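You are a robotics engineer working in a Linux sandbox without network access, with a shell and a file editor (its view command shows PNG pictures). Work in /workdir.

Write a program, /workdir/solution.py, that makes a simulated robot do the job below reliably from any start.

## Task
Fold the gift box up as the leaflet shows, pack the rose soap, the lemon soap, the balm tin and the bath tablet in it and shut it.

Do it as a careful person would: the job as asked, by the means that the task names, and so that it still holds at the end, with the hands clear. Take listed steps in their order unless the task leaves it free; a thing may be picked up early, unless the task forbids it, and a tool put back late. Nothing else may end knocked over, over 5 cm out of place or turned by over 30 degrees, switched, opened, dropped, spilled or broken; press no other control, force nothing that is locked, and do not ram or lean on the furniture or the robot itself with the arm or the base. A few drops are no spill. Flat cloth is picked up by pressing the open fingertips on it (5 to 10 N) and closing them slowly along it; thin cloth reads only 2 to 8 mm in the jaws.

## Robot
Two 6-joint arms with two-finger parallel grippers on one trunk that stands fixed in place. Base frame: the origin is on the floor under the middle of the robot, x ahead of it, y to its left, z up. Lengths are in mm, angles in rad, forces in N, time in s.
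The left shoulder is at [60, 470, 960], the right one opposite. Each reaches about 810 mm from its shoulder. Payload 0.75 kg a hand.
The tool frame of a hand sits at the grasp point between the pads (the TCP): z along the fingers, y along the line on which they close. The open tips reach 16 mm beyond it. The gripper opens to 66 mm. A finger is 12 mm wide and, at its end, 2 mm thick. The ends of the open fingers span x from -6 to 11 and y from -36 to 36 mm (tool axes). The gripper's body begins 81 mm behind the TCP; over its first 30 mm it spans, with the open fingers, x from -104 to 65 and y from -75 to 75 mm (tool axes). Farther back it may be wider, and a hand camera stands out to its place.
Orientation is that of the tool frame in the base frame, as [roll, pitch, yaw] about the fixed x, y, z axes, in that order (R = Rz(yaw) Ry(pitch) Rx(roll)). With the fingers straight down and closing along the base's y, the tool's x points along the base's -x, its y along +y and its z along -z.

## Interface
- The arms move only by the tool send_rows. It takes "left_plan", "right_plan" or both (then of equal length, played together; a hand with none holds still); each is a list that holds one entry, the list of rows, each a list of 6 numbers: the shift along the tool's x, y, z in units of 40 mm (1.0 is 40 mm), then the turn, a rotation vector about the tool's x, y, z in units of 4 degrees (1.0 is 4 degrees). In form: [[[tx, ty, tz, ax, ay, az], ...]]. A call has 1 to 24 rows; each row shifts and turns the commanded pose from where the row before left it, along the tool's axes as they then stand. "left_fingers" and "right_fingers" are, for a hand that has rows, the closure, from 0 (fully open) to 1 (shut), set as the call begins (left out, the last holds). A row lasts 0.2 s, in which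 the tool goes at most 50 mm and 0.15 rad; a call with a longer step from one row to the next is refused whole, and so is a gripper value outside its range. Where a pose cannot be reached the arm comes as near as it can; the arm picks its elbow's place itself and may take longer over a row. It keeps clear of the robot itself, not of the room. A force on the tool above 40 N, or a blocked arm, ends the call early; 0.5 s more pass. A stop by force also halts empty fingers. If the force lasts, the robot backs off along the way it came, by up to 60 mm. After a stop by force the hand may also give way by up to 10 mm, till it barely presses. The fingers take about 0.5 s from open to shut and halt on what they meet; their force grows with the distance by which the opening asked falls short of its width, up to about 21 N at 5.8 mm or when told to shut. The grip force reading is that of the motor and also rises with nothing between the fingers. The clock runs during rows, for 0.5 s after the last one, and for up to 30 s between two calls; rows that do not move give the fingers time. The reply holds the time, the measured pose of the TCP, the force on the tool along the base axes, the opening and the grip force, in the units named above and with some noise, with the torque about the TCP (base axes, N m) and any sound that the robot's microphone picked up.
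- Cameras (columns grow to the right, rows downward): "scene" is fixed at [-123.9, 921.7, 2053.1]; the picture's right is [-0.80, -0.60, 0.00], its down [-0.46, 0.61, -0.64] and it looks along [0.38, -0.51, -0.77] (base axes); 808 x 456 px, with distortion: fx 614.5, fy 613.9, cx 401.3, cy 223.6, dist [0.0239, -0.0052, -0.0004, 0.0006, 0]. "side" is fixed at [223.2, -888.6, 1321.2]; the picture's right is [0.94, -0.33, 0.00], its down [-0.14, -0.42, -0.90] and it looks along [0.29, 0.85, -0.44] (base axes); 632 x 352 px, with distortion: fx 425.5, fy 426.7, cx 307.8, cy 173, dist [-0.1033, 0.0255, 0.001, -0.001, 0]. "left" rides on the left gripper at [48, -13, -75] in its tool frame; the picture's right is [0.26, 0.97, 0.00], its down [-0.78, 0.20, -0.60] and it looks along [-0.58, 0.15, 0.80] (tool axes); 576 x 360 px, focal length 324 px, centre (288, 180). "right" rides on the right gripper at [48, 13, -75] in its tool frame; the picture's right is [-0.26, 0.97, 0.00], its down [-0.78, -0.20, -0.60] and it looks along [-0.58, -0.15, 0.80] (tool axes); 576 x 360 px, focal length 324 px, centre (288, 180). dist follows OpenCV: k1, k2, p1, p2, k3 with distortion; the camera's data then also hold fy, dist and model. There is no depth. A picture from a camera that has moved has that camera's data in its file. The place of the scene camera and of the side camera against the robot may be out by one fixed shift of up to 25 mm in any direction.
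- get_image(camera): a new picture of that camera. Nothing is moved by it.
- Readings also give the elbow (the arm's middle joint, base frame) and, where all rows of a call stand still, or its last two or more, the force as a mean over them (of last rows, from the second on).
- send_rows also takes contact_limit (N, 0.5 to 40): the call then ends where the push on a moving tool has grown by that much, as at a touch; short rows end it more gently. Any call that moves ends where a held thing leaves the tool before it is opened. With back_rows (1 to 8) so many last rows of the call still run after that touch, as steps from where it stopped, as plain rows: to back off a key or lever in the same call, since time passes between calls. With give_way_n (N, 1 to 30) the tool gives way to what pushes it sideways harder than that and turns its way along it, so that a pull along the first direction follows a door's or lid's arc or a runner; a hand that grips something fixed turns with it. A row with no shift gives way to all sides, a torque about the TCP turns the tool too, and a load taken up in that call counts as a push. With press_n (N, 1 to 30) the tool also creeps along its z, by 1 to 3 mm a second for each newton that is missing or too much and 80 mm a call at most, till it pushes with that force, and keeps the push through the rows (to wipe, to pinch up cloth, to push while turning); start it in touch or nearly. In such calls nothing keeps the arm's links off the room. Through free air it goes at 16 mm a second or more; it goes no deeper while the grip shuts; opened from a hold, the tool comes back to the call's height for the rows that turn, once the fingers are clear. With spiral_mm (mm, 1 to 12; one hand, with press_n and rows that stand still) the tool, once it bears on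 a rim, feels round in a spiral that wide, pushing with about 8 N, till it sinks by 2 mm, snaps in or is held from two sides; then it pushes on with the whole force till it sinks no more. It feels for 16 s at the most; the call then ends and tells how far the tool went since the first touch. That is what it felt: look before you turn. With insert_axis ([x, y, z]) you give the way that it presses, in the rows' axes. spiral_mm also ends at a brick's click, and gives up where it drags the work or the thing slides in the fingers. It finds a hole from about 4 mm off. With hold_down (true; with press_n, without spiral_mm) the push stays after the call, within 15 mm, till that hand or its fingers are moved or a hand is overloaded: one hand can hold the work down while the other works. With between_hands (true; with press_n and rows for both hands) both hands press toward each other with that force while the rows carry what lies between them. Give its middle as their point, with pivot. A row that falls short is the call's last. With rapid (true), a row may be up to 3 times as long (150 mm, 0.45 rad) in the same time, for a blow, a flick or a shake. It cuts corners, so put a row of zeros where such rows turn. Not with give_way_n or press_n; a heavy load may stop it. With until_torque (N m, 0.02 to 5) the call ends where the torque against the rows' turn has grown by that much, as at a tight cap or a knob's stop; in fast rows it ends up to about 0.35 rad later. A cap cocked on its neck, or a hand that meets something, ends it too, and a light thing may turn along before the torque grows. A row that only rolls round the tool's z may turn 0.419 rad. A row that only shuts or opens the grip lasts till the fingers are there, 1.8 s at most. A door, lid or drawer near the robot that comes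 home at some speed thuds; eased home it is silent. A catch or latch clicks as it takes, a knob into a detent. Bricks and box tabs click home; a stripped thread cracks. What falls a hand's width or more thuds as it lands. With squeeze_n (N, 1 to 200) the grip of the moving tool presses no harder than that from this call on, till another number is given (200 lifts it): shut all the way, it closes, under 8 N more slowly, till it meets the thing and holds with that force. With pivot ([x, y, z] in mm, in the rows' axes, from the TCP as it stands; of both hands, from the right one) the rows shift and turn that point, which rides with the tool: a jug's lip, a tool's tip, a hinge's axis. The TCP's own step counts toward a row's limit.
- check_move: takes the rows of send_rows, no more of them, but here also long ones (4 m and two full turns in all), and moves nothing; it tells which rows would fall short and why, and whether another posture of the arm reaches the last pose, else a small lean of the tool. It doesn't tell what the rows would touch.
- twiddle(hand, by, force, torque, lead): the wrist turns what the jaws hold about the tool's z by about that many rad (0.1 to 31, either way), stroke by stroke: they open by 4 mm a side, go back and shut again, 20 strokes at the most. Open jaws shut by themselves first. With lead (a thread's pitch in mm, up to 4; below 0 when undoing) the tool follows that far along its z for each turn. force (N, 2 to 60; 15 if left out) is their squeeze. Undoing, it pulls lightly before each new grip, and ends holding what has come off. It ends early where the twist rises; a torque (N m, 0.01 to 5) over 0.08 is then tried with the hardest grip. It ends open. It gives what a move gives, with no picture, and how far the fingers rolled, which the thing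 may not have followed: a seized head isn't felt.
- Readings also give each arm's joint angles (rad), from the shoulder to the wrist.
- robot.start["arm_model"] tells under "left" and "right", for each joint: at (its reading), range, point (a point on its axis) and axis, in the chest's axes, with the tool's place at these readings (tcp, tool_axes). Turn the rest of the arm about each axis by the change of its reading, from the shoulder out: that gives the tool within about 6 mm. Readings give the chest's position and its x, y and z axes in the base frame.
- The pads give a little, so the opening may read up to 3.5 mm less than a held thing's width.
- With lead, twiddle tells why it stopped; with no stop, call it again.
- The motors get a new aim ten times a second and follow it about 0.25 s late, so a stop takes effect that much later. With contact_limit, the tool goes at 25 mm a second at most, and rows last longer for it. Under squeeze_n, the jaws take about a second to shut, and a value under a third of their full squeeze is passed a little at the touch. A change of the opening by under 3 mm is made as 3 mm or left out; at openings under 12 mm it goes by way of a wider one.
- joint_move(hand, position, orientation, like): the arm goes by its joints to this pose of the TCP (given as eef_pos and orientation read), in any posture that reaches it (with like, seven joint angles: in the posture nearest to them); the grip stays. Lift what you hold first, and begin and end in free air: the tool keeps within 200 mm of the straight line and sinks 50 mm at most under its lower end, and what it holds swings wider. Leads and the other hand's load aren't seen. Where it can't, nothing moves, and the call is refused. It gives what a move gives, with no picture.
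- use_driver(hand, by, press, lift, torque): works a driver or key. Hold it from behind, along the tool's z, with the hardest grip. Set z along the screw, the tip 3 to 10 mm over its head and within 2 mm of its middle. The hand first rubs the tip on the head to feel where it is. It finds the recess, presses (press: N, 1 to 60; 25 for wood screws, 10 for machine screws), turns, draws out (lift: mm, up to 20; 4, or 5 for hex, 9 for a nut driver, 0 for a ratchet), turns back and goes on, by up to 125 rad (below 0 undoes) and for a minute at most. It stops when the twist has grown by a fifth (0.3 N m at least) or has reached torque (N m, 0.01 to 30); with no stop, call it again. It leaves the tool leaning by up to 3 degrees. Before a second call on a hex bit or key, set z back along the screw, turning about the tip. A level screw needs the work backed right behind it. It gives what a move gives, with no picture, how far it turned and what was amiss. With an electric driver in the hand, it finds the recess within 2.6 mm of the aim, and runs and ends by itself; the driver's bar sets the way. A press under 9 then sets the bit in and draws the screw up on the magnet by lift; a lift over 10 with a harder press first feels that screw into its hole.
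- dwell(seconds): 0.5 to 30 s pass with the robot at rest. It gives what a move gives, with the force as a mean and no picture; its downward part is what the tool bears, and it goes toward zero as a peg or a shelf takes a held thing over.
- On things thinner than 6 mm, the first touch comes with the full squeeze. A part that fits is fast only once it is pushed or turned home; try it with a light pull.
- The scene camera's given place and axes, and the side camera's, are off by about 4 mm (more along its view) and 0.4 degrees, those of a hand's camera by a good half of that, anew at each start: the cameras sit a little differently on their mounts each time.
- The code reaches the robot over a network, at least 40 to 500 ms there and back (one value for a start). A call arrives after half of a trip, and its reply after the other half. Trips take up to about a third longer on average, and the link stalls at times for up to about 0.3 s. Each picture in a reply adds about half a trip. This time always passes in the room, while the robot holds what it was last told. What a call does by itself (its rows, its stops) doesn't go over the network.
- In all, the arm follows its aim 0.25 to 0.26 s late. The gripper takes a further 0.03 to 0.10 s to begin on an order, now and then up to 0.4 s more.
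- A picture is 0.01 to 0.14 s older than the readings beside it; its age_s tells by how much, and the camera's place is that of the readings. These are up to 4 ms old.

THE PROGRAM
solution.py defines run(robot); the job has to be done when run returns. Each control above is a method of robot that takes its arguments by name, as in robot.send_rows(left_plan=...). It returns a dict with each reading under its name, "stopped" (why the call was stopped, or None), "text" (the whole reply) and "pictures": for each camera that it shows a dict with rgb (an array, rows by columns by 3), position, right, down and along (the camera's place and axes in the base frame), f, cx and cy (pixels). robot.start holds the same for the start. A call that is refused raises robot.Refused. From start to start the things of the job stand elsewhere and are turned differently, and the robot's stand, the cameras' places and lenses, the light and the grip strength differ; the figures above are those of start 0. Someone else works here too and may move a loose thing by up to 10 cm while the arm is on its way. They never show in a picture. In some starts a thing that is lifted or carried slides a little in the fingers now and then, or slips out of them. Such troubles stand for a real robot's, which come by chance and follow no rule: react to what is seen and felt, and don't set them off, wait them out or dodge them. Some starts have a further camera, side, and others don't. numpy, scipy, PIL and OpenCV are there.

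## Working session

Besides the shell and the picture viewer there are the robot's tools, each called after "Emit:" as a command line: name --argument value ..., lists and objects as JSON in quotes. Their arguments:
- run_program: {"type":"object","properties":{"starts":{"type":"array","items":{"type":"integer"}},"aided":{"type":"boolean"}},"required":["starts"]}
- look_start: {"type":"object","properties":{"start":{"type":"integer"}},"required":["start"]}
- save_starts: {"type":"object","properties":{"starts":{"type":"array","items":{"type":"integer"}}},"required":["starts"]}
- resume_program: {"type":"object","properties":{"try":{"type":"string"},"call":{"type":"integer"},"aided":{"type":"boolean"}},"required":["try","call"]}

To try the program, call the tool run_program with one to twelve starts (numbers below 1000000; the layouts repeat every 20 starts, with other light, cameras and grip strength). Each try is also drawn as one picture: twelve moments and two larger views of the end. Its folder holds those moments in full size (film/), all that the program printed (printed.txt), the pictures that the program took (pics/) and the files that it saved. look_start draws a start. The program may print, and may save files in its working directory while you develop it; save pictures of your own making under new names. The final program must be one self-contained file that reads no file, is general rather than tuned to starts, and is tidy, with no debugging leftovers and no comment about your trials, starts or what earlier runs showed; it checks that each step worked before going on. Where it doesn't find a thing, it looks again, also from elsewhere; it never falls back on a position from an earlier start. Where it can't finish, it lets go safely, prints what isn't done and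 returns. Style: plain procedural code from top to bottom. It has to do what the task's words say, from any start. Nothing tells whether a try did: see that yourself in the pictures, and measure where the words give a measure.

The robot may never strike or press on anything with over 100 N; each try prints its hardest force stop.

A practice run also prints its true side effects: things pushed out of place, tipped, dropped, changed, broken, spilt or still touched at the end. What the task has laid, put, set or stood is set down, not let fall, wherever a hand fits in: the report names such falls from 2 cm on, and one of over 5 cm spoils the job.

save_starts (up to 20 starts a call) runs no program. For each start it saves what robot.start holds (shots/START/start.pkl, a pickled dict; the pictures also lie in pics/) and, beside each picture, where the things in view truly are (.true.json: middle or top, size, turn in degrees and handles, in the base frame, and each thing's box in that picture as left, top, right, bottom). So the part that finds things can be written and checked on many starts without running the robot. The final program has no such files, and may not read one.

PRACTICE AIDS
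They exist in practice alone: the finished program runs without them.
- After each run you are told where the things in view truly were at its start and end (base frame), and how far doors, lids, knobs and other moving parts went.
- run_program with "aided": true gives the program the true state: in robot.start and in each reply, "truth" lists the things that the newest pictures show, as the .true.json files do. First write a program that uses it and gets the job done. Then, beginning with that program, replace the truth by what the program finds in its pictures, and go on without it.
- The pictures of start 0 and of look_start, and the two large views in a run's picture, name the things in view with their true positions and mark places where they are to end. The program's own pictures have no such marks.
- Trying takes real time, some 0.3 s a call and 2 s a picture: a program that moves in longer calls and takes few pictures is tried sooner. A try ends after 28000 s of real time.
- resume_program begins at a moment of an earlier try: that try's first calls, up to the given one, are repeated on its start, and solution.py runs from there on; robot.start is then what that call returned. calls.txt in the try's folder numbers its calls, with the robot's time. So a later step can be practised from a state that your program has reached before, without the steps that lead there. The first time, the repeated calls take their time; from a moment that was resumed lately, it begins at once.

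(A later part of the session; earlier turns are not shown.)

```bash
cd /workdir; ls; ls src dev; wc -c src/*.py; cat src/5_fold.py
```

```text
__pycache__
dev
pics
runs
shots
solution.py
src
start0
v
dev:
a1.py
a2.py
a3.py
a4.py
a5.py
a6.py
a7.py
b.sh
base0.py
base1.py
cal12.pkl
cal5.pkl
camfits.pkl
clean_v4.py
clean_v5.py
dbg.py
dry.py
ends.py
fake.py
fingers.pkl
forces.py
fr.py
k2.py
kin.py
lagdata.pkl
lib2.py
lib3.py
lift.py
load.py
m.py
mk.sh
mont.py
o.sh
off.py
ops2.py
ops3.py
ops3_old.py
orth2.py
orth3.py
ortho.py
outline.py
pm.py
s.sh
src_v1
src_v2
src_v3
src_v4
t1.py
t2.py
t3.py
t4.py
t_front.py
t_pinch.py
vfit.py
vis.py

src:
1_core.py
2_vision.py
3_survey.py
4_things.py
5_fold.py
6_lid.py
7_run.py
11845 src/1_core.py
18306 src/2_vision.py
 4001 src/3_survey.py
 9923 src/4_things.py
16468 src/5_fold.py
10746 src/6_lid.py
 4083 src/7_run.py
75372 total
# ---------------------------------------------------------------- holding and shifting the box

def placed(panel, angles=None):
    """The rotation and shift that take a panel from the flat blank to its place in the box's frame, with some creases set anew."""
    state = world.state.copy()
    state[PART['box']] = 0
    for crease, degrees in (angles or {}).items():
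        state[index(crease)] = degrees
    Rs, ts = panel_frames(state)
    return Rs[list(PANELS).index(panel)], ts[list(PANELS).index(panel)]


def low_corner(R):
    """From the middle of a fingertip's end to its lowest corner."""
    return R[:, 0] * np.interp(R[2, 0], (-0.05, 0.05), (11, -6))


def settle(hand):
    """Takes the place where the hand has got to as the place where it should be."""
    world.arms[hand].q = inverse(world.arms[hand], *read_pose(world.reply, hand))[0]


def hold_down(hand, place, R, force=22, width=50):
    """Presses the fingertips on the card, unless they already press."""
    if presses(hand):
        return
    make_way_for(hand)
    place = place - low_corner(R)
    travel(hand, at(place + 20 * Z, R), 100, width=width)
    move(hand, [at(place + 2 * Z, R), at(place - Z, R), at(place, R, -force * Z)], step=6)
    unsettle(4, 2)


def hold_base(hand):
    if hand == 'left':
        hold_down(hand, np.array([0, 23, 3]), aim(-90, 42))
    else:
        hold_down(hand, np.array([0, -36, 3]), aim(90, 40), width=0)


def let_go(hand):
    if presses(hand):
        settle(hand)
        move(hand, [here(hand), here(hand, 8 * Z), here(hand, 70 * Z)], step=12)
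        unsettle(5, 2)


def braced(hand, force, weight=22):
    """The stop at which the hand that holds the box down also meets a sideways force."""
    return [here(hand, force=-0.6 * force * (1, 1, 0) - weight * Z)]


def box_is_at(goal, slack):
    x, y, _, yaw = world.state[PART['box']]
    return np.all(np.abs(np.subtract((x, y), goal)) < slack) and abs(yaw) < np.max(slack) / 3


def riding(hand, pose):
    """Where a hand that presses on the box will be once the box has slid to a pose (x, y, z, yaw)."""
    (p, R, _), start = here(hand), world.state[PART['box']]
    return turn(Z, pose[3] - start[3]) @ (p - start[:3]) + pose[:3], R


def drag_blank(goal):
    """Slides the flat blank square onto a place under both hands' pressed fingertips, as far at a time as they reach."""
    for _ in range(6):
        if box_is_at(goal, (np.interp(world.edge, (215, 245), (8, 14)), 15)):
            return
        for hand, place in (('left', np.array([0, 150, 3])), ('right', np.array([0, -200, 3]))):
            tools = [aim(heading_to(hand, place), tilt) for tilt in range(15, 46, 5)]
            hold_down(hand, place, next((R for R in tools if reachable(hand, at(place, R), 0.15)), tools[-1]), 9)
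        start, *poses = np.linspace(world.state[PART['box']], np.r_[on_counter(*goal), 0], 16)
        poses = [start] + [pose for pose in poses if all(reachable(hand, riding(hand, pose), 0.08) for hand in HANDS)]
        paths = {}
        for hand in HANDS:
            way = riding(hand, poses[-1])[0] - here(hand)[0]
            pull = 6 * way / max(np.linalg.norm(way), 5)
            paths[hand] = [(*riding(hand, pose), pull - 9 * Z) for pose in poses] + [(*riding(hand, poses[-1]), -9 * Z)]
        move('right', paths['right'], brace=paths['left'])
        world.state[PART['box']] = poses[-1]
        for hand in HANDS:
            let_go(hand)
        unsettle(15, 4)
        observe('right', (-20, 0, 0), aim(heading_to('right', NONE), 10), 280)
    if not box_is_at(goal, 30):
        raise Failed('the flat box would not slide')


def take_wall():
    """Pinches the front wall once it is locked, else the near side. Returns the hand and its place and orientation."""
    if world.locked:
        hand, place, R = 'left', np.array([0, 78.3, 22]), aim(-90, 8, -90)
    else:
        axes, shift = placed('near')
        hand, place, R = 'right', axes @ (-98, -35, 0) + shift, ear_pose(-1)
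    make_way_for(hand)
    travel(hand, at(place - 45 * R[:, 2], R), 100, width=44)
    move(hand, [at(place, R)], step=15)
    if grip(hand, 0) < 0.8:
        raise Failed('the wall was missed')
    return hand, place, R


def leave_wall(hand, place, R):
    grip(hand, 44, 2)
    move(hand, [at(place - 60 * R[:, 2], R)])
    unsettle(8, 5)


def carry(goal, slack):
    """Slides the box square onto a place by one of its walls."""
    for _ in range(4):
        if box_is_at(goal, slack):
            return
        for hand in HANDS:
            let_go(hand)
        hand, place, R = take_wall()
        world.state[PART['box']] = *on_counter(*goal), 0
        move(hand, [at(place, R)], step=12, rest=1)
        leave_wall(hand, place, R)
        observe(hand, place * (0.5, 0.5, 0), R)
    if not box_is_at(goal, 2 * slack):
        raise Failed('the box would not be moved')


def tilt_tray(panel, press, degrees):
    """Starts a crease from its long end: the left hand holds the flat panel down and the right tilts the rest up."""
    for hand in HANDS:
        let_go(hand)
    observe('right', (-30, -10, 0), ear_pose(-1))
    _, place, R = take_wall()
    move('right', [at(place, R, -2 * Z)])
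    hold_down('left', np.array([*press, 3]), aim(-90, 42), 20, 14)
    point, axis = np.r_[PANELS[panel][1], HALF_CARD], np.r_[PANELS[panel][2], 0]

    def stop(degrees, lift=0):
        tilt = turn(axis, -degrees)
        return at(point + tilt @ (place - point), turn(axis, -degrees / 2) @ R, lift * tilt[:, 2])

    rest = 0.55 * (degrees - 10)
    move('right', [stop(a, 2.5) for a in np.linspace(0, degrees, 8)[1:]] + [stop(degrees, 2.5)] * 2 + [stop(degrees - 10), stop(rest)], step=15)
    let_go('left')
    move('right', [stop(0)], step=10, rest=1)
    leave_wall('right', place, R)
    expect({panel: rest}, 5)


def observe(hand, target, R, distance=220, guesses=({},)):
    """Looks at the box with a hand's camera; if it is not made out, with the scene camera and then from farther off."""
    target, before = np.array(target, float), box_frame()[1]
    shot = view(hand, target, R, distance, guesses=guesses)
    if not shot or shot.misfit > 0.25:
        overview(guesses)
        shot = view(hand, target * 0.5, R, distance + 80, guesses=guesses)
    if not shot:
        raise Failed('the box was lost from sight')
    if presses(OTHER[hand]) and np.linalg.norm(box_frame()[1] - before) > 30:
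        raise Failed('the box has moved')
    return shot


def each(crease, angles):
    return [{crease: degrees} for degrees in angles]


# ---------------------------------------------------------------- sides and ears

def side_pose(s):
    """The right hand's pose for the near (-1) or the far (1) side: leaning back, its pads along the crease."""
    R = turn(X, 20) @ aim(90 + 90 * s, 6 if s > 0 else 28, 90 * s)
    return R @ turn(Z, 10 * s * np.sign(R[2, 0] * R[0, 1]))


def bend_side(name, s):
    """Gets a pad under a side's edge and pushes the side right over, so that it springs back to about upright."""
    R, start, length, radius, end = side_pose(s), angle(name), 43, 30, 163
    finger, slope = np.sign(R[0, 1] * s), np.degrees(np.arctan2(-R[2, 2], -s * R[0, 2]))
    overlap = min(length - radius, length * unit(start)[1] - 1) if s > 0 else length - radius

    def arc(degrees, effort=1):
        cos, sin = unit(degrees)
        along, normal = np.array([s * cos, 0, sin]), np.array([-s * sin, 0, cos])
        back = np.insert(unit(max(degrees, slope)), 1, 0) * (s, 1, 1)
        p = length * along - np.interp(degrees, (45, 80), (overlap, length - radius)) * back
        force = normal * np.interp(degrees, (0, 17, 35, 130, end), (0, 5, 3, 4.5, 20)) - along * np.interp(degrees, (20, 60), (5, 0))
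        return at((76.5 * s, -62, 1.5 - low_corner(R)[2]) + p - 1.5 * normal, R, effort * force)

    p, tool, _ = arc(start)
    p = p + box_frame()[0] @ (8 * s * X)
    travel('right', (p - 30 * tool[:, 2], tool, NONE), 80, finger, 50)
    move('right', [(p, tool, NONE)] + [arc(a) for a in np.r_[start:140:9, 140:end:4, end]], finger, step=6, rest=5)
    move('right', [arc(150, 0.3), arc(130, 0.5), arc(110, 0.2), arc(90, 0), arc(70, 0), at((110 * s, -62, 75), R)], finger, step=10)
    unsettle()
    expect({name: 85, name + ' front ear': -33, name + ' back ear': -33}, 10)


def fold_side(name, s):
    """The near side is begun where it overhangs the counter, the far side by tilting the blank."""
    for attempt in range(7):
        flat, angles = angle(name) < 12, (0, 20, 50, 82)
        if flat and s < 0:
            drag_blank((max(world.edge + 85, 306), max(-100, -100 + 0.9 * (world.edge - 335))))
        elif flat:
            tilt_tray(name, (93, 55), 44)
            angles = angles[1:]
        hold_down('left', np.array([-15 * s, 23, 3]), aim(-90, 42))
        observe('right', (85 * s, -25, 15), side_pose(s), guesses=each(name, angles))
        if stands(name, 79 - 1.5 * attempt):
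            let_go('left')
            return
        if flat or angle(name) >= 12:
            bend_side(name, s)
    raise Failed(f'the {name} side would not stand')


def ear_pose(end):
    return turn(X, -22 * end) @ aim(0, 0, 90 * end)


def bend_ear(hand, s, end, narrowest):
    """Swings an ear in round its upright crease and pinches it back toward its side."""
    R = ear_pose(end)
    inner = np.sign(-s * R[0, 1])

    def stop(inward, outward, up=0, lean=0):
        return at((s * (76.5 - inward), end * (78.3 + outward), 10 + up), turn(s * Y, lean) @ R)

    travel(hand, stop(-44, 38, 50, 10), 90, -inner, 54)
    move(hand, [stop(*p, 0, 10) for p in ((-44, 28), (-22, 32), (0, 38), (20, 34), (34, 18), (38, 0))], -inner, step=10)
    move(hand, [stop(34, 18, 0, 10), stop(20, 40, 15, 10), stop(15, 50, 45, 5), stop(-40, 52, 45)], -inner, step=15)
    move(hand, [stop(*p) for p in ((12, 42), (28, 28), (37, 10), (36, -4), (34, -12))], inner, step=8)
    for p, width, rest in (((-3, -16), 42, 0), ((-2, -28), 28, 0), ((-2, -32), narrowest, 1), ((-2, -28), 28, 0), ((-6, -16), 46, 0)):
        move(hand, [stop(*p)], -inner, width, step=5, rest=rest)
    move(hand, [stop(-10, -10), stop(-10, 16), stop(-10, 30, 55)], -inner, step=10)
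    unsettle()


def fold_ears(hand, end):
    """Folds in both back ears (end -1) or both front ears (end 1)."""
    hold_base(OTHER[hand])
    for side, s in (('near', -1), ('far', 1)):
        name = side + (' front ear' if end > 0 else ' back ear')
        for attempt in range(4):
            observe(hand, (50 * s, 80 * end, 25), ear_pose(end), guesses=each(name, (-33, 0, 30, 60, 85)))
            if stands(name, 76 - 3 * attempt):
                break
            bend_ear(hand, s, end, 12)
            expect({name: 85}, 10)
        else:
            raise Failed(f'the {name} would not stay in')


# ---------------------------------------------------------------- the front wall

FRONT, LOCKED, SPRUNG = ('front', 'top', 'inner'), (89, 84, 95), (46, 60, 50)


def front_stop(y, z, tilt, force=(0, 0)):
    """A stop of the left hand over the box's middle line; its finger -1 is the one toward the back."""
    return at((0, y, z), aim(-90, tilt, -90), np.array([0, *force]))


def front_fold():
    return angle('top') + angle('inner')


def on_inner(front, fold, off=1.5, along=31):
    """A point (y, z) on the inner wall's outer face."""
    return ((81.5, 1.5) + 43.1 * unit(front) + 6.6 * unit(front + min(0.85 * fold, 90))
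            + along * unit(front + fold) + off * unit(front + fold - 90))


def raise_front():
    """Pushes the front wall up against the ears, then overbends the top crease by pressing ever closer beside it."""
    def stop(centre, radius, degrees, push):
        return front_stop(*(centre + radius * unit(degrees) + 3.5 * unit(degrees - 90)), 35, push * unit(degrees + 90))

    def lever(degrees):  # long while the push is level, since the ears bear little
        return np.interp(degrees + front_fold(), (110, 150, 170), (38, 20, 14))

    def beside_top(front, degrees, push):
        return stop((81.5, 1.5) + 43.1 * unit(front), lever(degrees), degrees, push)

    travel('left', front_stop(200, 45, 35), 80, width=0)
    move('left', [front_stop(188, 4, 35), front_stop(166, 6, 35), front_stop(158, 18, 35, (-2, 2))]
         + [stop((81.5, 1.5), radius, a, 2.5) for a, radius in np.linspace((30, 76), (88, 43 + lever(88)), 5)], step=8)
    for way, push in ((((91, 110, 4), (91, 120, 5), (91, 130, 6), (91, 140, 8), (91, 150, 12)), 6),
                      (((91, 165, 15), (88, 178, 17), (75, 176, 18)), 2),
                      (((62, 169, 18), (52, 163, 18)), 6), (((42, 157, 18),), 6), (((32, 151, 17),), 6)):
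        move('left', [beside_top(*a) for a in way], step=3, rest=1, brace=braced('right', -push * Y))
        if felt_tip('left')[2] < 33:
            break
    move('left', [beside_top(40, 120, 0), front_stop(135, 82, 35)], step=8, brace=braced('right', NONE))
    unsettle()
    expect({'front': 40, 'top': 62}, 8)


def pinch_front():
    """Shuts the jaws on the rolled wall. Where they bear too high to drive its tabs along the base, they take it anew lower down."""
    for attempt in range(3):
        if attempt:
            eased = 49 - 2 * attempt
            move('left', [front_stop(eased, 24, 0)], -1, 87 - eased, step=4, rest=1)
            for y in (eased + 1, 54, 60, 67, 73):
                move('left', [front_stop(y, 14, 0, (0, -10))], -1, 85 - y, step=4)
        move('left', [front_stop(78, 13, 0)], 0, 0, step=4, rest=2)
        if world.reply['left_opening'] < 13:
            return
    raise Failed('the inner wall has jammed')


def press_tabs(clicks):
    """Drags the pinched wall downward till both tabs have clicked, and lets go of it."""
    for _ in range(3):
        if world.clicks >= clicks + 2:
            break
        grip('left', 18)
        move('left', [front_stop(78.3, 28, 0)], step=8)
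        grip('left', 0, 5, squeeze_n=9)
        move('left', [front_stop(78.3, 28, 0, (0, -20)), front_stop(78.3, 12, 0, (0, -22))], step=4)
        grip('left', 0, squeeze_n=200)
        move('left', [front_stop(78.3, 12, 0)])
    grip('left', 30)
    move('left', [front_stop(78.3, 80, 0)])


def roll_front():
    """Rolls the inner wall over the ears with one finger while the other backs the wall, and pinches its tabs home."""
    front, fold, clicks = angle('front'), front_fold(), world.clicks

    def stop(front, fold, tilt, push, off=1.5, along=31):
        return front_stop(*on_inner(front, fold, off, along), tilt, push * unit(front + fold + 90) * (fold <= 92, 1))

    p, R, _ = stop(front, fold, 30, 0, 16, 20)
    travel('left', (p + 40 * Z, R, NONE), 110, -1, 50)
    move('left', [(p, R, NONE)] + [stop(front + share * (87 - front), fold + share * max(70 - fold, 0), 30, 3 * share, 1.5, along)
                                   for share, along in ((0, 20), (0.35, 19), (0.7, 22), (1, 28))], -1, step=8)
    move('left', [stop(89, max(fold, 75), 28, 5), stop(90, max(fold, 92), 20, 6)], -1, 43, step=5, rest=1)
    if felt_tip('left', -1)[2] > on_inner(90, max(fold, 92))[1] + 4:  # the finger has slipped over the edge
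        move('left', [front_stop(60, 90, 20)], -1, step=8)
        unsettle()
        expect(dict(front=35, top=65), 10)
        return
    for fold, tilt in ((110, 8), (125, 0), (140, 0), (155, 0), (168, 0), (180, 0)):
        y, z = on_inner(90, fold)
        move('left', [front_stop(y, z, tilt, (0, -12))], -1, (84 - y) / unit(tilt)[0], step=4)
    pinch_front()
    press_tabs(clicks)
    unsettle()
    expect(dict(zip(FRONT, LOCKED if world.clicks > clicks else SPRUNG)), 6)


def fold_front():
    stages = (0, 0, 0), (14, 0, 0), (46, 5, 0), (46, 32, 2), (40, 62, 2), (50, 33, 67), SPRUNG, LOCKED
    guesses = [dict(zip(FRONT, angles)) for angles in stages]
    for attempt in range(7):
        if angle('front') < 7:
            tilt_tray('front', (0, 101), 35)
        hold_base('right')
        observe('left', (-15, 90, 20), turn(Y, -15) @ aim(-90, 20, -90), 290, guesses)
        if world.clicks and angle('front') > 80 and front_fold() > 160:
            world.locked = dict(zip(FRONT, LOCKED)) | dict.fromkeys(('near', 'far', 'near front ear', 'far front ear'), 89)
            let_go('right')
            return
        if angle('front') > 25 and angle('top') > 52 - 3 * attempt:
            roll_front()
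        elif angle('front') >= 7:
            raise_front()
    raise Failed('the front wall would not lock')
```

```bash
cd /workdir; cat src/1_core.py; cat dev/b.sh dev/t_front.py dev/s.sh dev/dbg.py; ls runs | tail -30
```

```text
"""Fold the gift box as its leaflet shows, pack the four toiletries in it and shut it.

One Kalman filter holds the arms' and cameras' errors, the box's place and the angle of every crease.
It is fed by matching a model of the card to pictures. All folding moves are given in the box's frame:
origin on the counter under the middle of the base, y toward the front wall, x away from the robot.
Lengths are in mm, forces in N, crease and tool angles in degrees.
"""
from types import SimpleNamespace

import cv2
import numpy as np
from scipy.spatial.transform import Rotation

HANDS = ('left', 'right')
OTHER = {'left': 'right', 'right': 'left'}
SIDE = {'left': 1, 'right': -1}
X, Y, Z = np.eye(3)
NONE = np.zeros(3)
world = SimpleNamespace()


class Failed(Exception):
    """A step did not work."""


# ---------------------------------------------------------------- geometry

def rot(vector):
    return cv2.Rodrigues(np.array(vector, float))[0]


def rotvec(R):
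    return Rotation.from_matrix(R).as_rotvec()


def turn(axis, degrees):
    return rot(np.radians(degrees) * axis)


def aim(heading, tilt, roll=0):
    """Fingers down, swung by tilt toward heading, then rolled about themselves."""
    return turn(Z, heading) @ turn(Y, 180 - tilt) @ turn(Z, roll)


def unit(degrees):
    return np.array([np.cos(np.radians(degrees)), np.sin(np.radians(degrees))])


# ---------------------------------------------------------------- the arms

JOINT_AXES = np.array([-Z, Y, Y, -Z, Y, -Z])
REAL_JOINTS = [0, 1, 3, 4, 5, 6]
STIFFNESS = np.array([56, 245, 160, 48, 80, 32])              # N m per rad
SAG = np.array([0, 2.8, 2.8, 9, 5, 0]) / 1000                 # rad per N m of weight
FRICTION = np.array([5.1, 2.5, 3.3, 2, 3, 5.5]) / 1000        # rad by which a moving joint trails
LOAD_FRICTION = np.array([0, 1.4, 1.7, 4, 0, 0]) / 1000       # and more per N m of weight
FULL_WIDTH = 66
TIP = 17


def read_pose(reply, hand):
    return np.array(reply[hand + '_eef_pos'], float), Rotation.from_euler('xyz', reply[hand + '_orientation']).as_matrix()


def picture_axes(picture):
    return np.array([picture['right'], picture['down'], picture['along']], float).T


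def new_arm(start, hand):
    model = start['arm_model'][hand]
    points = np.array([model['point'][i] for i in REAL_JOINTS] + [model['tcp']])
    points[0] = points[1]
    R, links, limits = np.eye(3), [], []
    for axis, i, link in zip(JOINT_AXES, REAL_JOINTS, np.diff(points, axis=0)):
        sense = np.sign(R @ axis @ model['axis'][i])
        R = R @ rot(axis * sense * model['at'][i])
        links.append(R.T @ link)
        limits.append(sorted(sense * np.array(model['range'][i])))
    p, R = read_pose(start, hand)
    picture = start['pictures'][hand]
    arm = SimpleNamespace(shoulder=points[0] + start['chest position'], links=np.array(links), limits=np.array(limits),
                          camera_place=R.T @ (picture['position'] - p), camera_axes=R.T @ picture_axes(picture),
                          sent=(p, R), wanted=(p, R), force=NONE, drift=np.zeros(6), width=FULL_WIDTH)
    arm.q = inverse(arm, p, R)[0]
    return arm


def forward(arm, q):
    """The tool's place and axes, and each joint's place and axis."""
    R, p, points, axes = np.eye(3), arm.shoulder, [], []
    for angle, axis, link in zip(q, JOINT_AXES, arm.links):
        points.append(p)
        axes.append(R @ axis)
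        R = R @ rot(axis * angle)
        p = p + R @ link
    return p, R, np.array(points), np.array(axes)


def inverse(arm, p, R):
    """Joint angles for a tool pose, and how much room they leave (below zero: out of reach)."""
    upper, fore = np.linalg.norm(arm.links[1]), arm.links[2, 2] + arm.links[3, 2]
    wrist = p - R[:, 2] * (arm.links[4, 2] + arm.links[5, 2]) - arm.shoulder
    span = np.linalg.norm(wrist)
    bend = np.arccos(np.clip((span ** 2 - upper ** 2 - fore ** 2) / (2 * upper * fore), -1, 1))
    lean = np.arccos(wrist[2] / span) - np.arctan2(fore * np.sin(bend), upper + fore * np.cos(bend))
    crank = np.arctan2(arm.links[1, 0], arm.links[1, 2])
    waist = -np.arctan2(wrist[1], wrist[0])
    M = rot(-Y * (lean + bend)) @ rot(Z * waist) @ R
    q = np.array([waist, lean - crank, bend + crank,
                  -np.arctan2(M[1, 2], M[0, 2]), np.arccos(np.clip(M[2, 2], -1, 1)), -np.arctan2(M[2, 1], -M[2, 0])])
    return q, min((q - arm.limits[:, 0]).min(), (arm.limits[:, 1] - q).min(), q[4] - 0.15, (upper + fore - span - 4) / 150)


def true_pose(hand, q, state=None):
    """Where the tool really is when the motors stand at q."""
    state = world.state if state is None else state
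    error = state[PART[hand]]
    p, R = forward(world.arms[hand], q + error[:6] + state[PART['sway']])[:2]
    return p + error[6:9], R


def motor_angles(hand, p, R):
    error = world.state[PART[hand]]
    q, room = inverse(world.arms[hand], p - error[6:9], R)
    return q - error[:6], room


def command(arm, q, drift, lever, force):
    """The pose to ask for so that the soft joints come to rest at q and push with force at the tool point lever."""
    p, R, points, axes = forward(arm, q)
    centres = [(points[1] + points[2]) / 2, (points[2] + points[4]) / 2, p + R @ (-15, 0, -90)]
    weight = np.zeros(6)
    for centre, newtons, last in zip(centres, (8.8, 7.8, 8.3), (2, 3, 6)):
        weight[:last] += np.sum(np.cross(centre - points, -newtons * Z) * axes, 1)[:last] / 1000
    push = np.sum(np.cross(p + R @ lever - points, force) * axes, 1) / 1000
    return forward(arm, q - SAG * weight + drift * (FRICTION + LOAD_FRICTION * np.abs(weight)) + push / STIFFNESS)[:2]


def tip_lever(finger, width):
    """The end of finger -1 or +1, or the middle between both ends (0), in the tool's frame."""
    return np.array([0, finger * width / 2, TIP])


def above_stand(p, R, width):
    """Raises a commanded pose where a fingertip would dip toward the robot's own stand."""
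    tips = [p + R @ tip_lever(finger, width) for finger in (-1, 1)]
    return p + max(0, *(841 - 0.75 * max(x - 176, 0) - z for x, _, z in tips)) * Z, R


def plan(hand, stops, finger, width, step):
    """Commands that lead a fingertip straight through the stops (place, orientation, force)."""
    arm = world.arms[hand]
    q, drift, opening, force, commands = arm.q, arm.drift, arm.width, arm.force, []
    p, R = true_pose(hand, q)
    p = p + R @ tip_lever(finger, opening)
    for p_end, R_end, force_end in stops:
        q_start, (q_end, room) = q, motor_angles(hand, p_end - R_end @ tip_lever(finger, width), R_end)
        if room < -0.02:
            raise Failed(f'the {hand} hand cannot reach {np.round(p_end)}')
        count = 1 + int(max(np.linalg.norm(p_end - p) / step, np.abs(q_end - q).max() / 0.1, np.linalg.norm(force_end - force) / 6))
        for share in np.linspace(0, 1, count + 1)[1:]:
            opening += np.clip(width - opening, -22, 22)
            lever, blend = tip_lever(finger, opening), q_start + share * (q_end - q_start)
            R = true_pose(hand, blend)[1]
            straight, room = motor_angles(hand, p + share * (p_end - p) - R @ lever, R)
            q_next = straight if room > -0.02 else blend
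            drift, q = np.clip(drift + (q_next - q) / 0.002, -1, 1), q_next
            commands.append(above_stand(*command(arm, q, drift, lever, force + share * (force_end - force)), opening))
        p, force = p_end, force_end
    return commands, dict(q=q, drift=drift, force=force, width=width, wanted=commands[-1])


def rows_for(arm, commands):
    rows, (p, R) = [], arm.sent
    for p_next, R_next in commands:
        swing = rotvec(R.T @ R_next)
        count = 1 + int(max(np.linalg.norm(p_next - p) / 48, np.linalg.norm(swing) / 0.145))
        for i in range(count):
            shift = (R @ rot(swing * i / count)).T @ (p_next - p) / count
            rows.append([*(shift / 40).tolist(), *(np.degrees(swing) / count / 4).tolist()])
        p, R = p_next, R_next
    arm.sent = p, R
    return rows


def take_over(hand):
    """Holds the hand where it is, so that the pose from which the next rows start is known exactly."""
    arm = world.arms[hand]
    p, R = arm.sent = command(arm, inverse(arm, *read_pose(world.reply, hand))[0], np.zeros(6), NONE, NONE)
    try:
        world.robot.joint_move(hand=hand, position=p.tolist(), orientation=Rotation.from_matrix(R).as_euler('xyz').tolist(),
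                               like=world.reply[hand + '_joint angles'])
    except world.robot.Refused:
        pass


def play(commands, rest=0, **options):
    """Sends each hand's commands. Tells whether they ran to their end."""
    rows = {hand: rows_for(world.arms[hand], commands[hand]) for hand in commands}
    count = max(map(len, rows.values())) + rest
    for first in range(0, count, 24):
        plans = {hand + '_plan': [(rows[hand] + [[0] * 6] * count)[first:min(first + 24, count)]] for hand in rows}
        reply = world.reply = world.robot.send_rows(**plans, **options)
        world.clicks += reply['text'].count('click')
        if reply['stopped'] or 'out of reach' in reply['text']:
            for hand in HANDS if reply['stopped'] else rows:
                take_over(hand)
            return False
    return True


def perform(commands, rest, slip_ends=False, **options):
    """Plays commands, going on where the robot only stopped because card shifted in the fingers."""
    done = play(commands, rest, **options)
    if not done and not slip_ends and 'held thing' in str(world.reply['stopped']):
        options.pop('squeeze_n', None)
        done = play({hand: [world.arms[hand].wanted] for hand in HANDS}, rest, **options)
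    if not done:
        for hand, arm in world.arms.items():
            arm.q, arm.force = inverse(arm, *read_pose(world.reply, hand))[0], NONE
        raise Failed(f"a hand was stopped ({world.reply['stopped'] or 'out of reach'})")


def fingers(hand, width):
    return {hand + '_fingers': float(np.clip(1 - width / FULL_WIDTH, 0, 1))}


def move(hand, stops, finger=0, width=None, step=25, rest=0, brace=None, **options):
    """Leads a fingertip through the stops; the other hand meanwhile goes through the stops in brace."""
    width = world.arms[hand].width if width is None else width
    if width != world.arms[hand].width:
        options |= fingers(hand, width)
    plans = {hand: plan(hand, stops, finger, width, step)}
    if brace:
        plans[OTHER[hand]] = plan(OTHER[hand], brace, 0, world.arms[OTHER[hand]].width, step)
    for h in plans:
        vars(world.arms[h]).update(plans[h][1])
    perform({h: plans[h][0] for h in plans}, rest, **options)


def grip(hand, width, rest=3, **options):
    """Sets the opening with the arm at rest and returns what it reads."""
    world.arms[hand].width = width
    perform({hand: []}, rest, **fingers(hand, width), **options)
    return world.reply[hand + '_opening']


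def box_frame():
    x, y, z, yaw = world.state[PART['box']]
    return turn(Z, yaw), np.array([x, y, z])


def at(place, R, force=NONE):
    """A stop given in the box's frame."""
    axes, origin = box_frame()
    return origin + axes @ place, axes @ R, axes @ force


def in_box(p):
    axes, origin = box_frame()
    return axes.T @ (p - origin)


def here(hand, shift=NONE, force=NONE):
    """The stop where the hand was last sent, with a shift and a force along the box's axes."""
    p, R = true_pose(hand, world.arms[hand].q)
    return p + TIP * R[:, 2] + box_frame()[0] @ shift, R, box_frame()[0] @ force


def felt_tip(hand, finger=0):
    """Where a fingertip has got to, in the box's frame."""
    p, R = true_pose(hand, inverse(world.arms[hand], *read_pose(world.reply, hand))[0])
    return in_box(p + R @ tip_lever(finger, world.reply[hand + '_opening']))


def reachable(hand, stop, room=0.03):
    return motor_angles(hand, stop[0] - TIP * stop[1][:, 2], stop[1])[1] > room


#!/bin/sh
# usage: b.sh [ck.pkl] < test code
cd /workdir
cat src/*.py dev/dbg.py > solution.py
python3 -c "
import sys,zlib,base64
print('CK=%r'%(base64.b64encode(zlib.compress(open(sys.argv[1],'rb').read())) if len(sys.argv)>1 else None))" $1 >> solution.py
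cat >> solution.py
python3 -m py_compile solution.py
_mv=move
D.say=1
def adopt(robot):
    D.ang={};D.box=None;note(robot.start);robot.get_image(camera='scene');robot.get_image(camera='left');robot.get_image(camera='right')
    world.state[PART['box']][:2]=D.box[:2];world.state[PART['box']][3]=D.box[2]
    expect({k:v for k,v in D.ang.items()},3);unsettle()
    for h in HANDS:
        world.arms[h].width=66 if robot.start[h+'_opening']>60 else 0;world.arms[h].force=NONE;take_over(h);settle(h)
    _mv('right',[here('right',60*Z)])
def test(robot):
    adopt(robot);D.tries=1;rest_from(6,7);final()
#!/bin/sh
# summary of the last N runs
cd /workdir; for d in $(ls -d runs/* | tail -${1:-1}); do echo "$d: $(cat $d/sum.txt | tr '\n' ' ')"; done
# ======== development only
import pickle,zlib,base64,builtins,traceback
np.set_printoptions(precision=1,suppress=True,linewidth=200)
_f=open('out.txt','w');D=SimpleNamespace(n=0,ang={},say=1,box=None,things={},loads=[],shots=[],res=None,pend='')
def say(*a): builtins.print(*a,file=_f,flush=True)
def print(*a): builtins.print(*a);say('PRINT',*a)
SIM={'front wall':'front','wall top':'top','inner wall':'inner','back wall':'back','lid':'lid','lid flap':'flap','left side':'far','right side':'near','left front ear':'far front ear','right front ear':'near front ear','left back ear':'far back ear','right back ear':'near back ear','left lid wing':'far wing','right lid wing':'near wing'}
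def short(n): return n if ' ' not in n else ''.join(w[0] for w in n.split())
def note(r):
    D.fresh={}
    for x in r.get('truth') or []:
        D.things[x['name']]=x
        if x['name']=='gift box':
            b=(*x['centre'][:2],x['yaw']%360-180,x['tilt'])
            if D.box is None or np.abs(np.array(b)-D.box).max()>1.5: D.box=b;D.pend+=' box(%.0f,%.0f y%.0f t%.0f)'%b
        elif x['name'][9:] in SIM and 'now' in x:
            n=SIM[x['name'][9:]];D.fresh[n]=x['now']
            if abs(x['now']-D.ang.get(n,0))>1.5: D.ang[n]=x['now'];D.pend+=f" {short(n)}={x['now']:.0f}"
def pend(): s=D.pend;D.pend='';return s
class Spy:
    def __init__(s,robot): s.r=robot;s.start=robot.start;s.Refused=robot.Refused
    def __getattr__(s,k):
        def call(**a):
            D.n+=1;r=getattr(s.r,k)(**a);note(r)
            if k=='get_image': D.pic=r['pictures'][a['camera']]
            else:
                ex=[l for l in r['text'].split('\n') if l.strip() and ('reach' in l or not l.startswith(('left','right','time','chest','truth')))]
                ex=[l for l in ex if not l.startswith('stops so far')]
                if ex: D.pend+=' !!'+' '.join(ex)[:160]
            return r
        return call
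_move,_look,_grip,_fit,_take=move,look,grip,fit,take_picture
def move(hand,stops,finger=0,width=None,step=25,*a,**k):
    try: _move(hand,stops,finger,width,step,*a,**k)
    finally:
        for h in HANDS:
            arm=world.arms[h];r=world.reply;q=inverse(arm,*read_pose(r,h))[0];p,_,pts,ax=forward(arm,q)
            D.loads.append((h,q,inverse(arm,*arm.sent)[0],-(np.sum(np.cross(p-pts,r[h+'_wrist_force'])*ax,1)/1000+ax@r[h+'_torque']),arm.force,arm.drift,r[h+'_wrist_force']))
        w=in_box(stops[-1][0]);e=felt_tip(hand,finger)-w
        if D.say and (step<20 or D.pend or np.abs(e).max()>6): say(f"{D.n} {hand[0]}{w.round().astype(int).tolist()} e{e.round().astype(int).tolist()} o{world.reply[hand+'_opening']:.0f}".replace(', ',' ')+pend())
def grip(hand,width,*a,**k):
    r=_grip(hand,width,*a,**k)
    if D.say: say(f'{D.n} grip {hand[0]} {width:.0f}->{r:.1f}'+pend())
    return r
def fit(*a,**k):
    r=_fit(*a,**k);D.res.append(r) if D.res is not None else 0;return r
def take_picture(name):
    D.shot=_take(name);D.shots.append((D.n,name,D.pic,world.state.copy(),world.cov.copy(),dict(D.ang),dict(D.fresh),world.arms[name].force if name in HANDS else NONE));return D.shot
def overlay(shot,state):
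    im=np.ascontiguousarray(shot.rgb[...,::-1].clip(0,255).astype(np.uint8));pa,fl,px,nr,cut=visible_rim(shot,state)
    if len(px):
        o,f=match_rim(shot,px,nr,cut,3)
        for u,g in zip(px,f&(np.abs(o)<1.5)): cv2.circle(im,tuple(int(v) for v in np.round(u)),1,(0,255,255) if g else (0,0,255),-1)
    return im
def look(name,*a,**k):
    D.res=[];b=world.state[PART['box']].copy();s=_look(name,*a,**k);r=max(D.res,key=lambda r:r.score)
    d=' '.join(f'{short(n)}={angle(n):.0f}/{v:.0f}' for n,v in D.fresh.items() if abs(angle(n)-v)>3.5)
    say(f"{D.n} LOOK {name} {'' if s else 'FAILED '}n{len(D.res)} hits{r.hits} {r.share:.2f} m{r.misfit:.2f} s{sorted(round(x.score) for x in D.res)[::-1][:3]} {world.state[PART['box']]} {d}"+pend())
    cv2.imwrite(f'ov_{D.n:03d}.jpg',overlay(D.shot,world.state));D.res=None;return s
def peek(c='side'):
    c=c if c in world.robot.start['pictures'] or CK else 'scene'
    r=world.robot.get_image(camera=c);cv2.imwrite(f'ov_{D.n:03d}.jpg',np.asarray(r['pictures'][c]['rgb'])[...,::-1]);say(D.n,'peek'+pend())
def angles(): say('   ',' '.join(f'{short(k)}={v:.0f}({angle(k):.0f})' for k,v in D.ang.items()))
def checkpoint(name):
    say('== checkpoint',name,'call',D.n);pickle.dump(({k:v for k,v in vars(world).items() if k not in('robot','reply')},D.n,D.ang,D.box),open(f'ck_{name}.pkl','wb'))
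_s=open('sum.txt','w');D.c=[];D.tries=3
def brief(*a): builtins.print(*a,file=_s,flush=True);say('##',*a)
def counted(name,tag):
    f=globals()[name]
    def g(*a,**k): D.c.append(tag);say('--',name,*[x for x in a if isinstance(x,(str,int))]);return f(*a,**k)
    globals()[name]=g
for _n,_t in dict(lift_lid='L',tilt_tray='t',bend_side='S',bend_ear='E',raise_front='R',roll_front='O',raise_back='B',twist_wing='T',crush_wing='C',twist_flap='F',pick='p',find_things='f',tuck_lid='U',press_lid='P').items(): counted(_n,_t)
_Failed=Failed
class Failed(_Failed):
    def __init__(s,m): super().__init__(m);D.c.append(f"<{D.n}:{m.replace('a hand was stopped (stopped in ','')[:55]}>");say('FAILED',m)
_do=do;_run=run;_begin=begin
def do(place,step,arguments):
    D.c=[];n=D.n;r=_do(place,step,arguments,D.tries);k=[i for i,s in enumerate(STEPS) if s[2] is step and s[3]==arguments][0]
    brief(f"{k}@{D.n}:{''.join(D.c)}");checkpoint(str(k+1));return r
def rest_from(k,to=99):
    for name,*step in STEPS[k:to]:
        if do(*step): return
def final():
    a=D.ang;bad={short(k):round(v) for k,v in a.items() if abs(v-dict(top=83,inner=96).get(k,90))>3}
    brief('END t%d'%world.reply['time_s'],'back %.0f lid %.0f flap %.0f'%tuple(a.get(k,0) for k in('back','lid','flap')),bad)
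def test(robot):
    _run(robot);final()
def run(robot):
    robot=Spy(robot);note(robot.start)
    try:
        if CK:
            w,D.n,D.ang,D.box=pickle.loads(zlib.decompress(base64.b64decode(CK)));vars(world).update(w);world.robot=robot;world.reply=robot.start
        test(robot)
    except Exception: brief(traceback.format_exc()[-900:]);peek('scene')
    pickle.dump(D.loads,open('loads.pkl','wb'))
    pickle.dump((vars(world).get('arms'),D.shots),open('shots.pkl','wb'))
def things():
    for n in THINGS: say('  ',n,world.things[n][0],world.things[n][1] and round(world.things[n][1]),D.things.get(n,{}).get('centre'),D.things.get(n,{}).get('yaw'))
113_start101
113_start102
113_start103
113_start104
113_start105
114_start106
114_start107
114_start108
114_start109
114_start110
114_start111
115_start100
115_start106
116_start106
117_start106
118_start112
119_start106
120_start106
121_start113
121_start114
121_start115
121_start116
121_start117
121_start118
121_start119
122_start114
123_start114
124_start114
125_start114
126_start114
```

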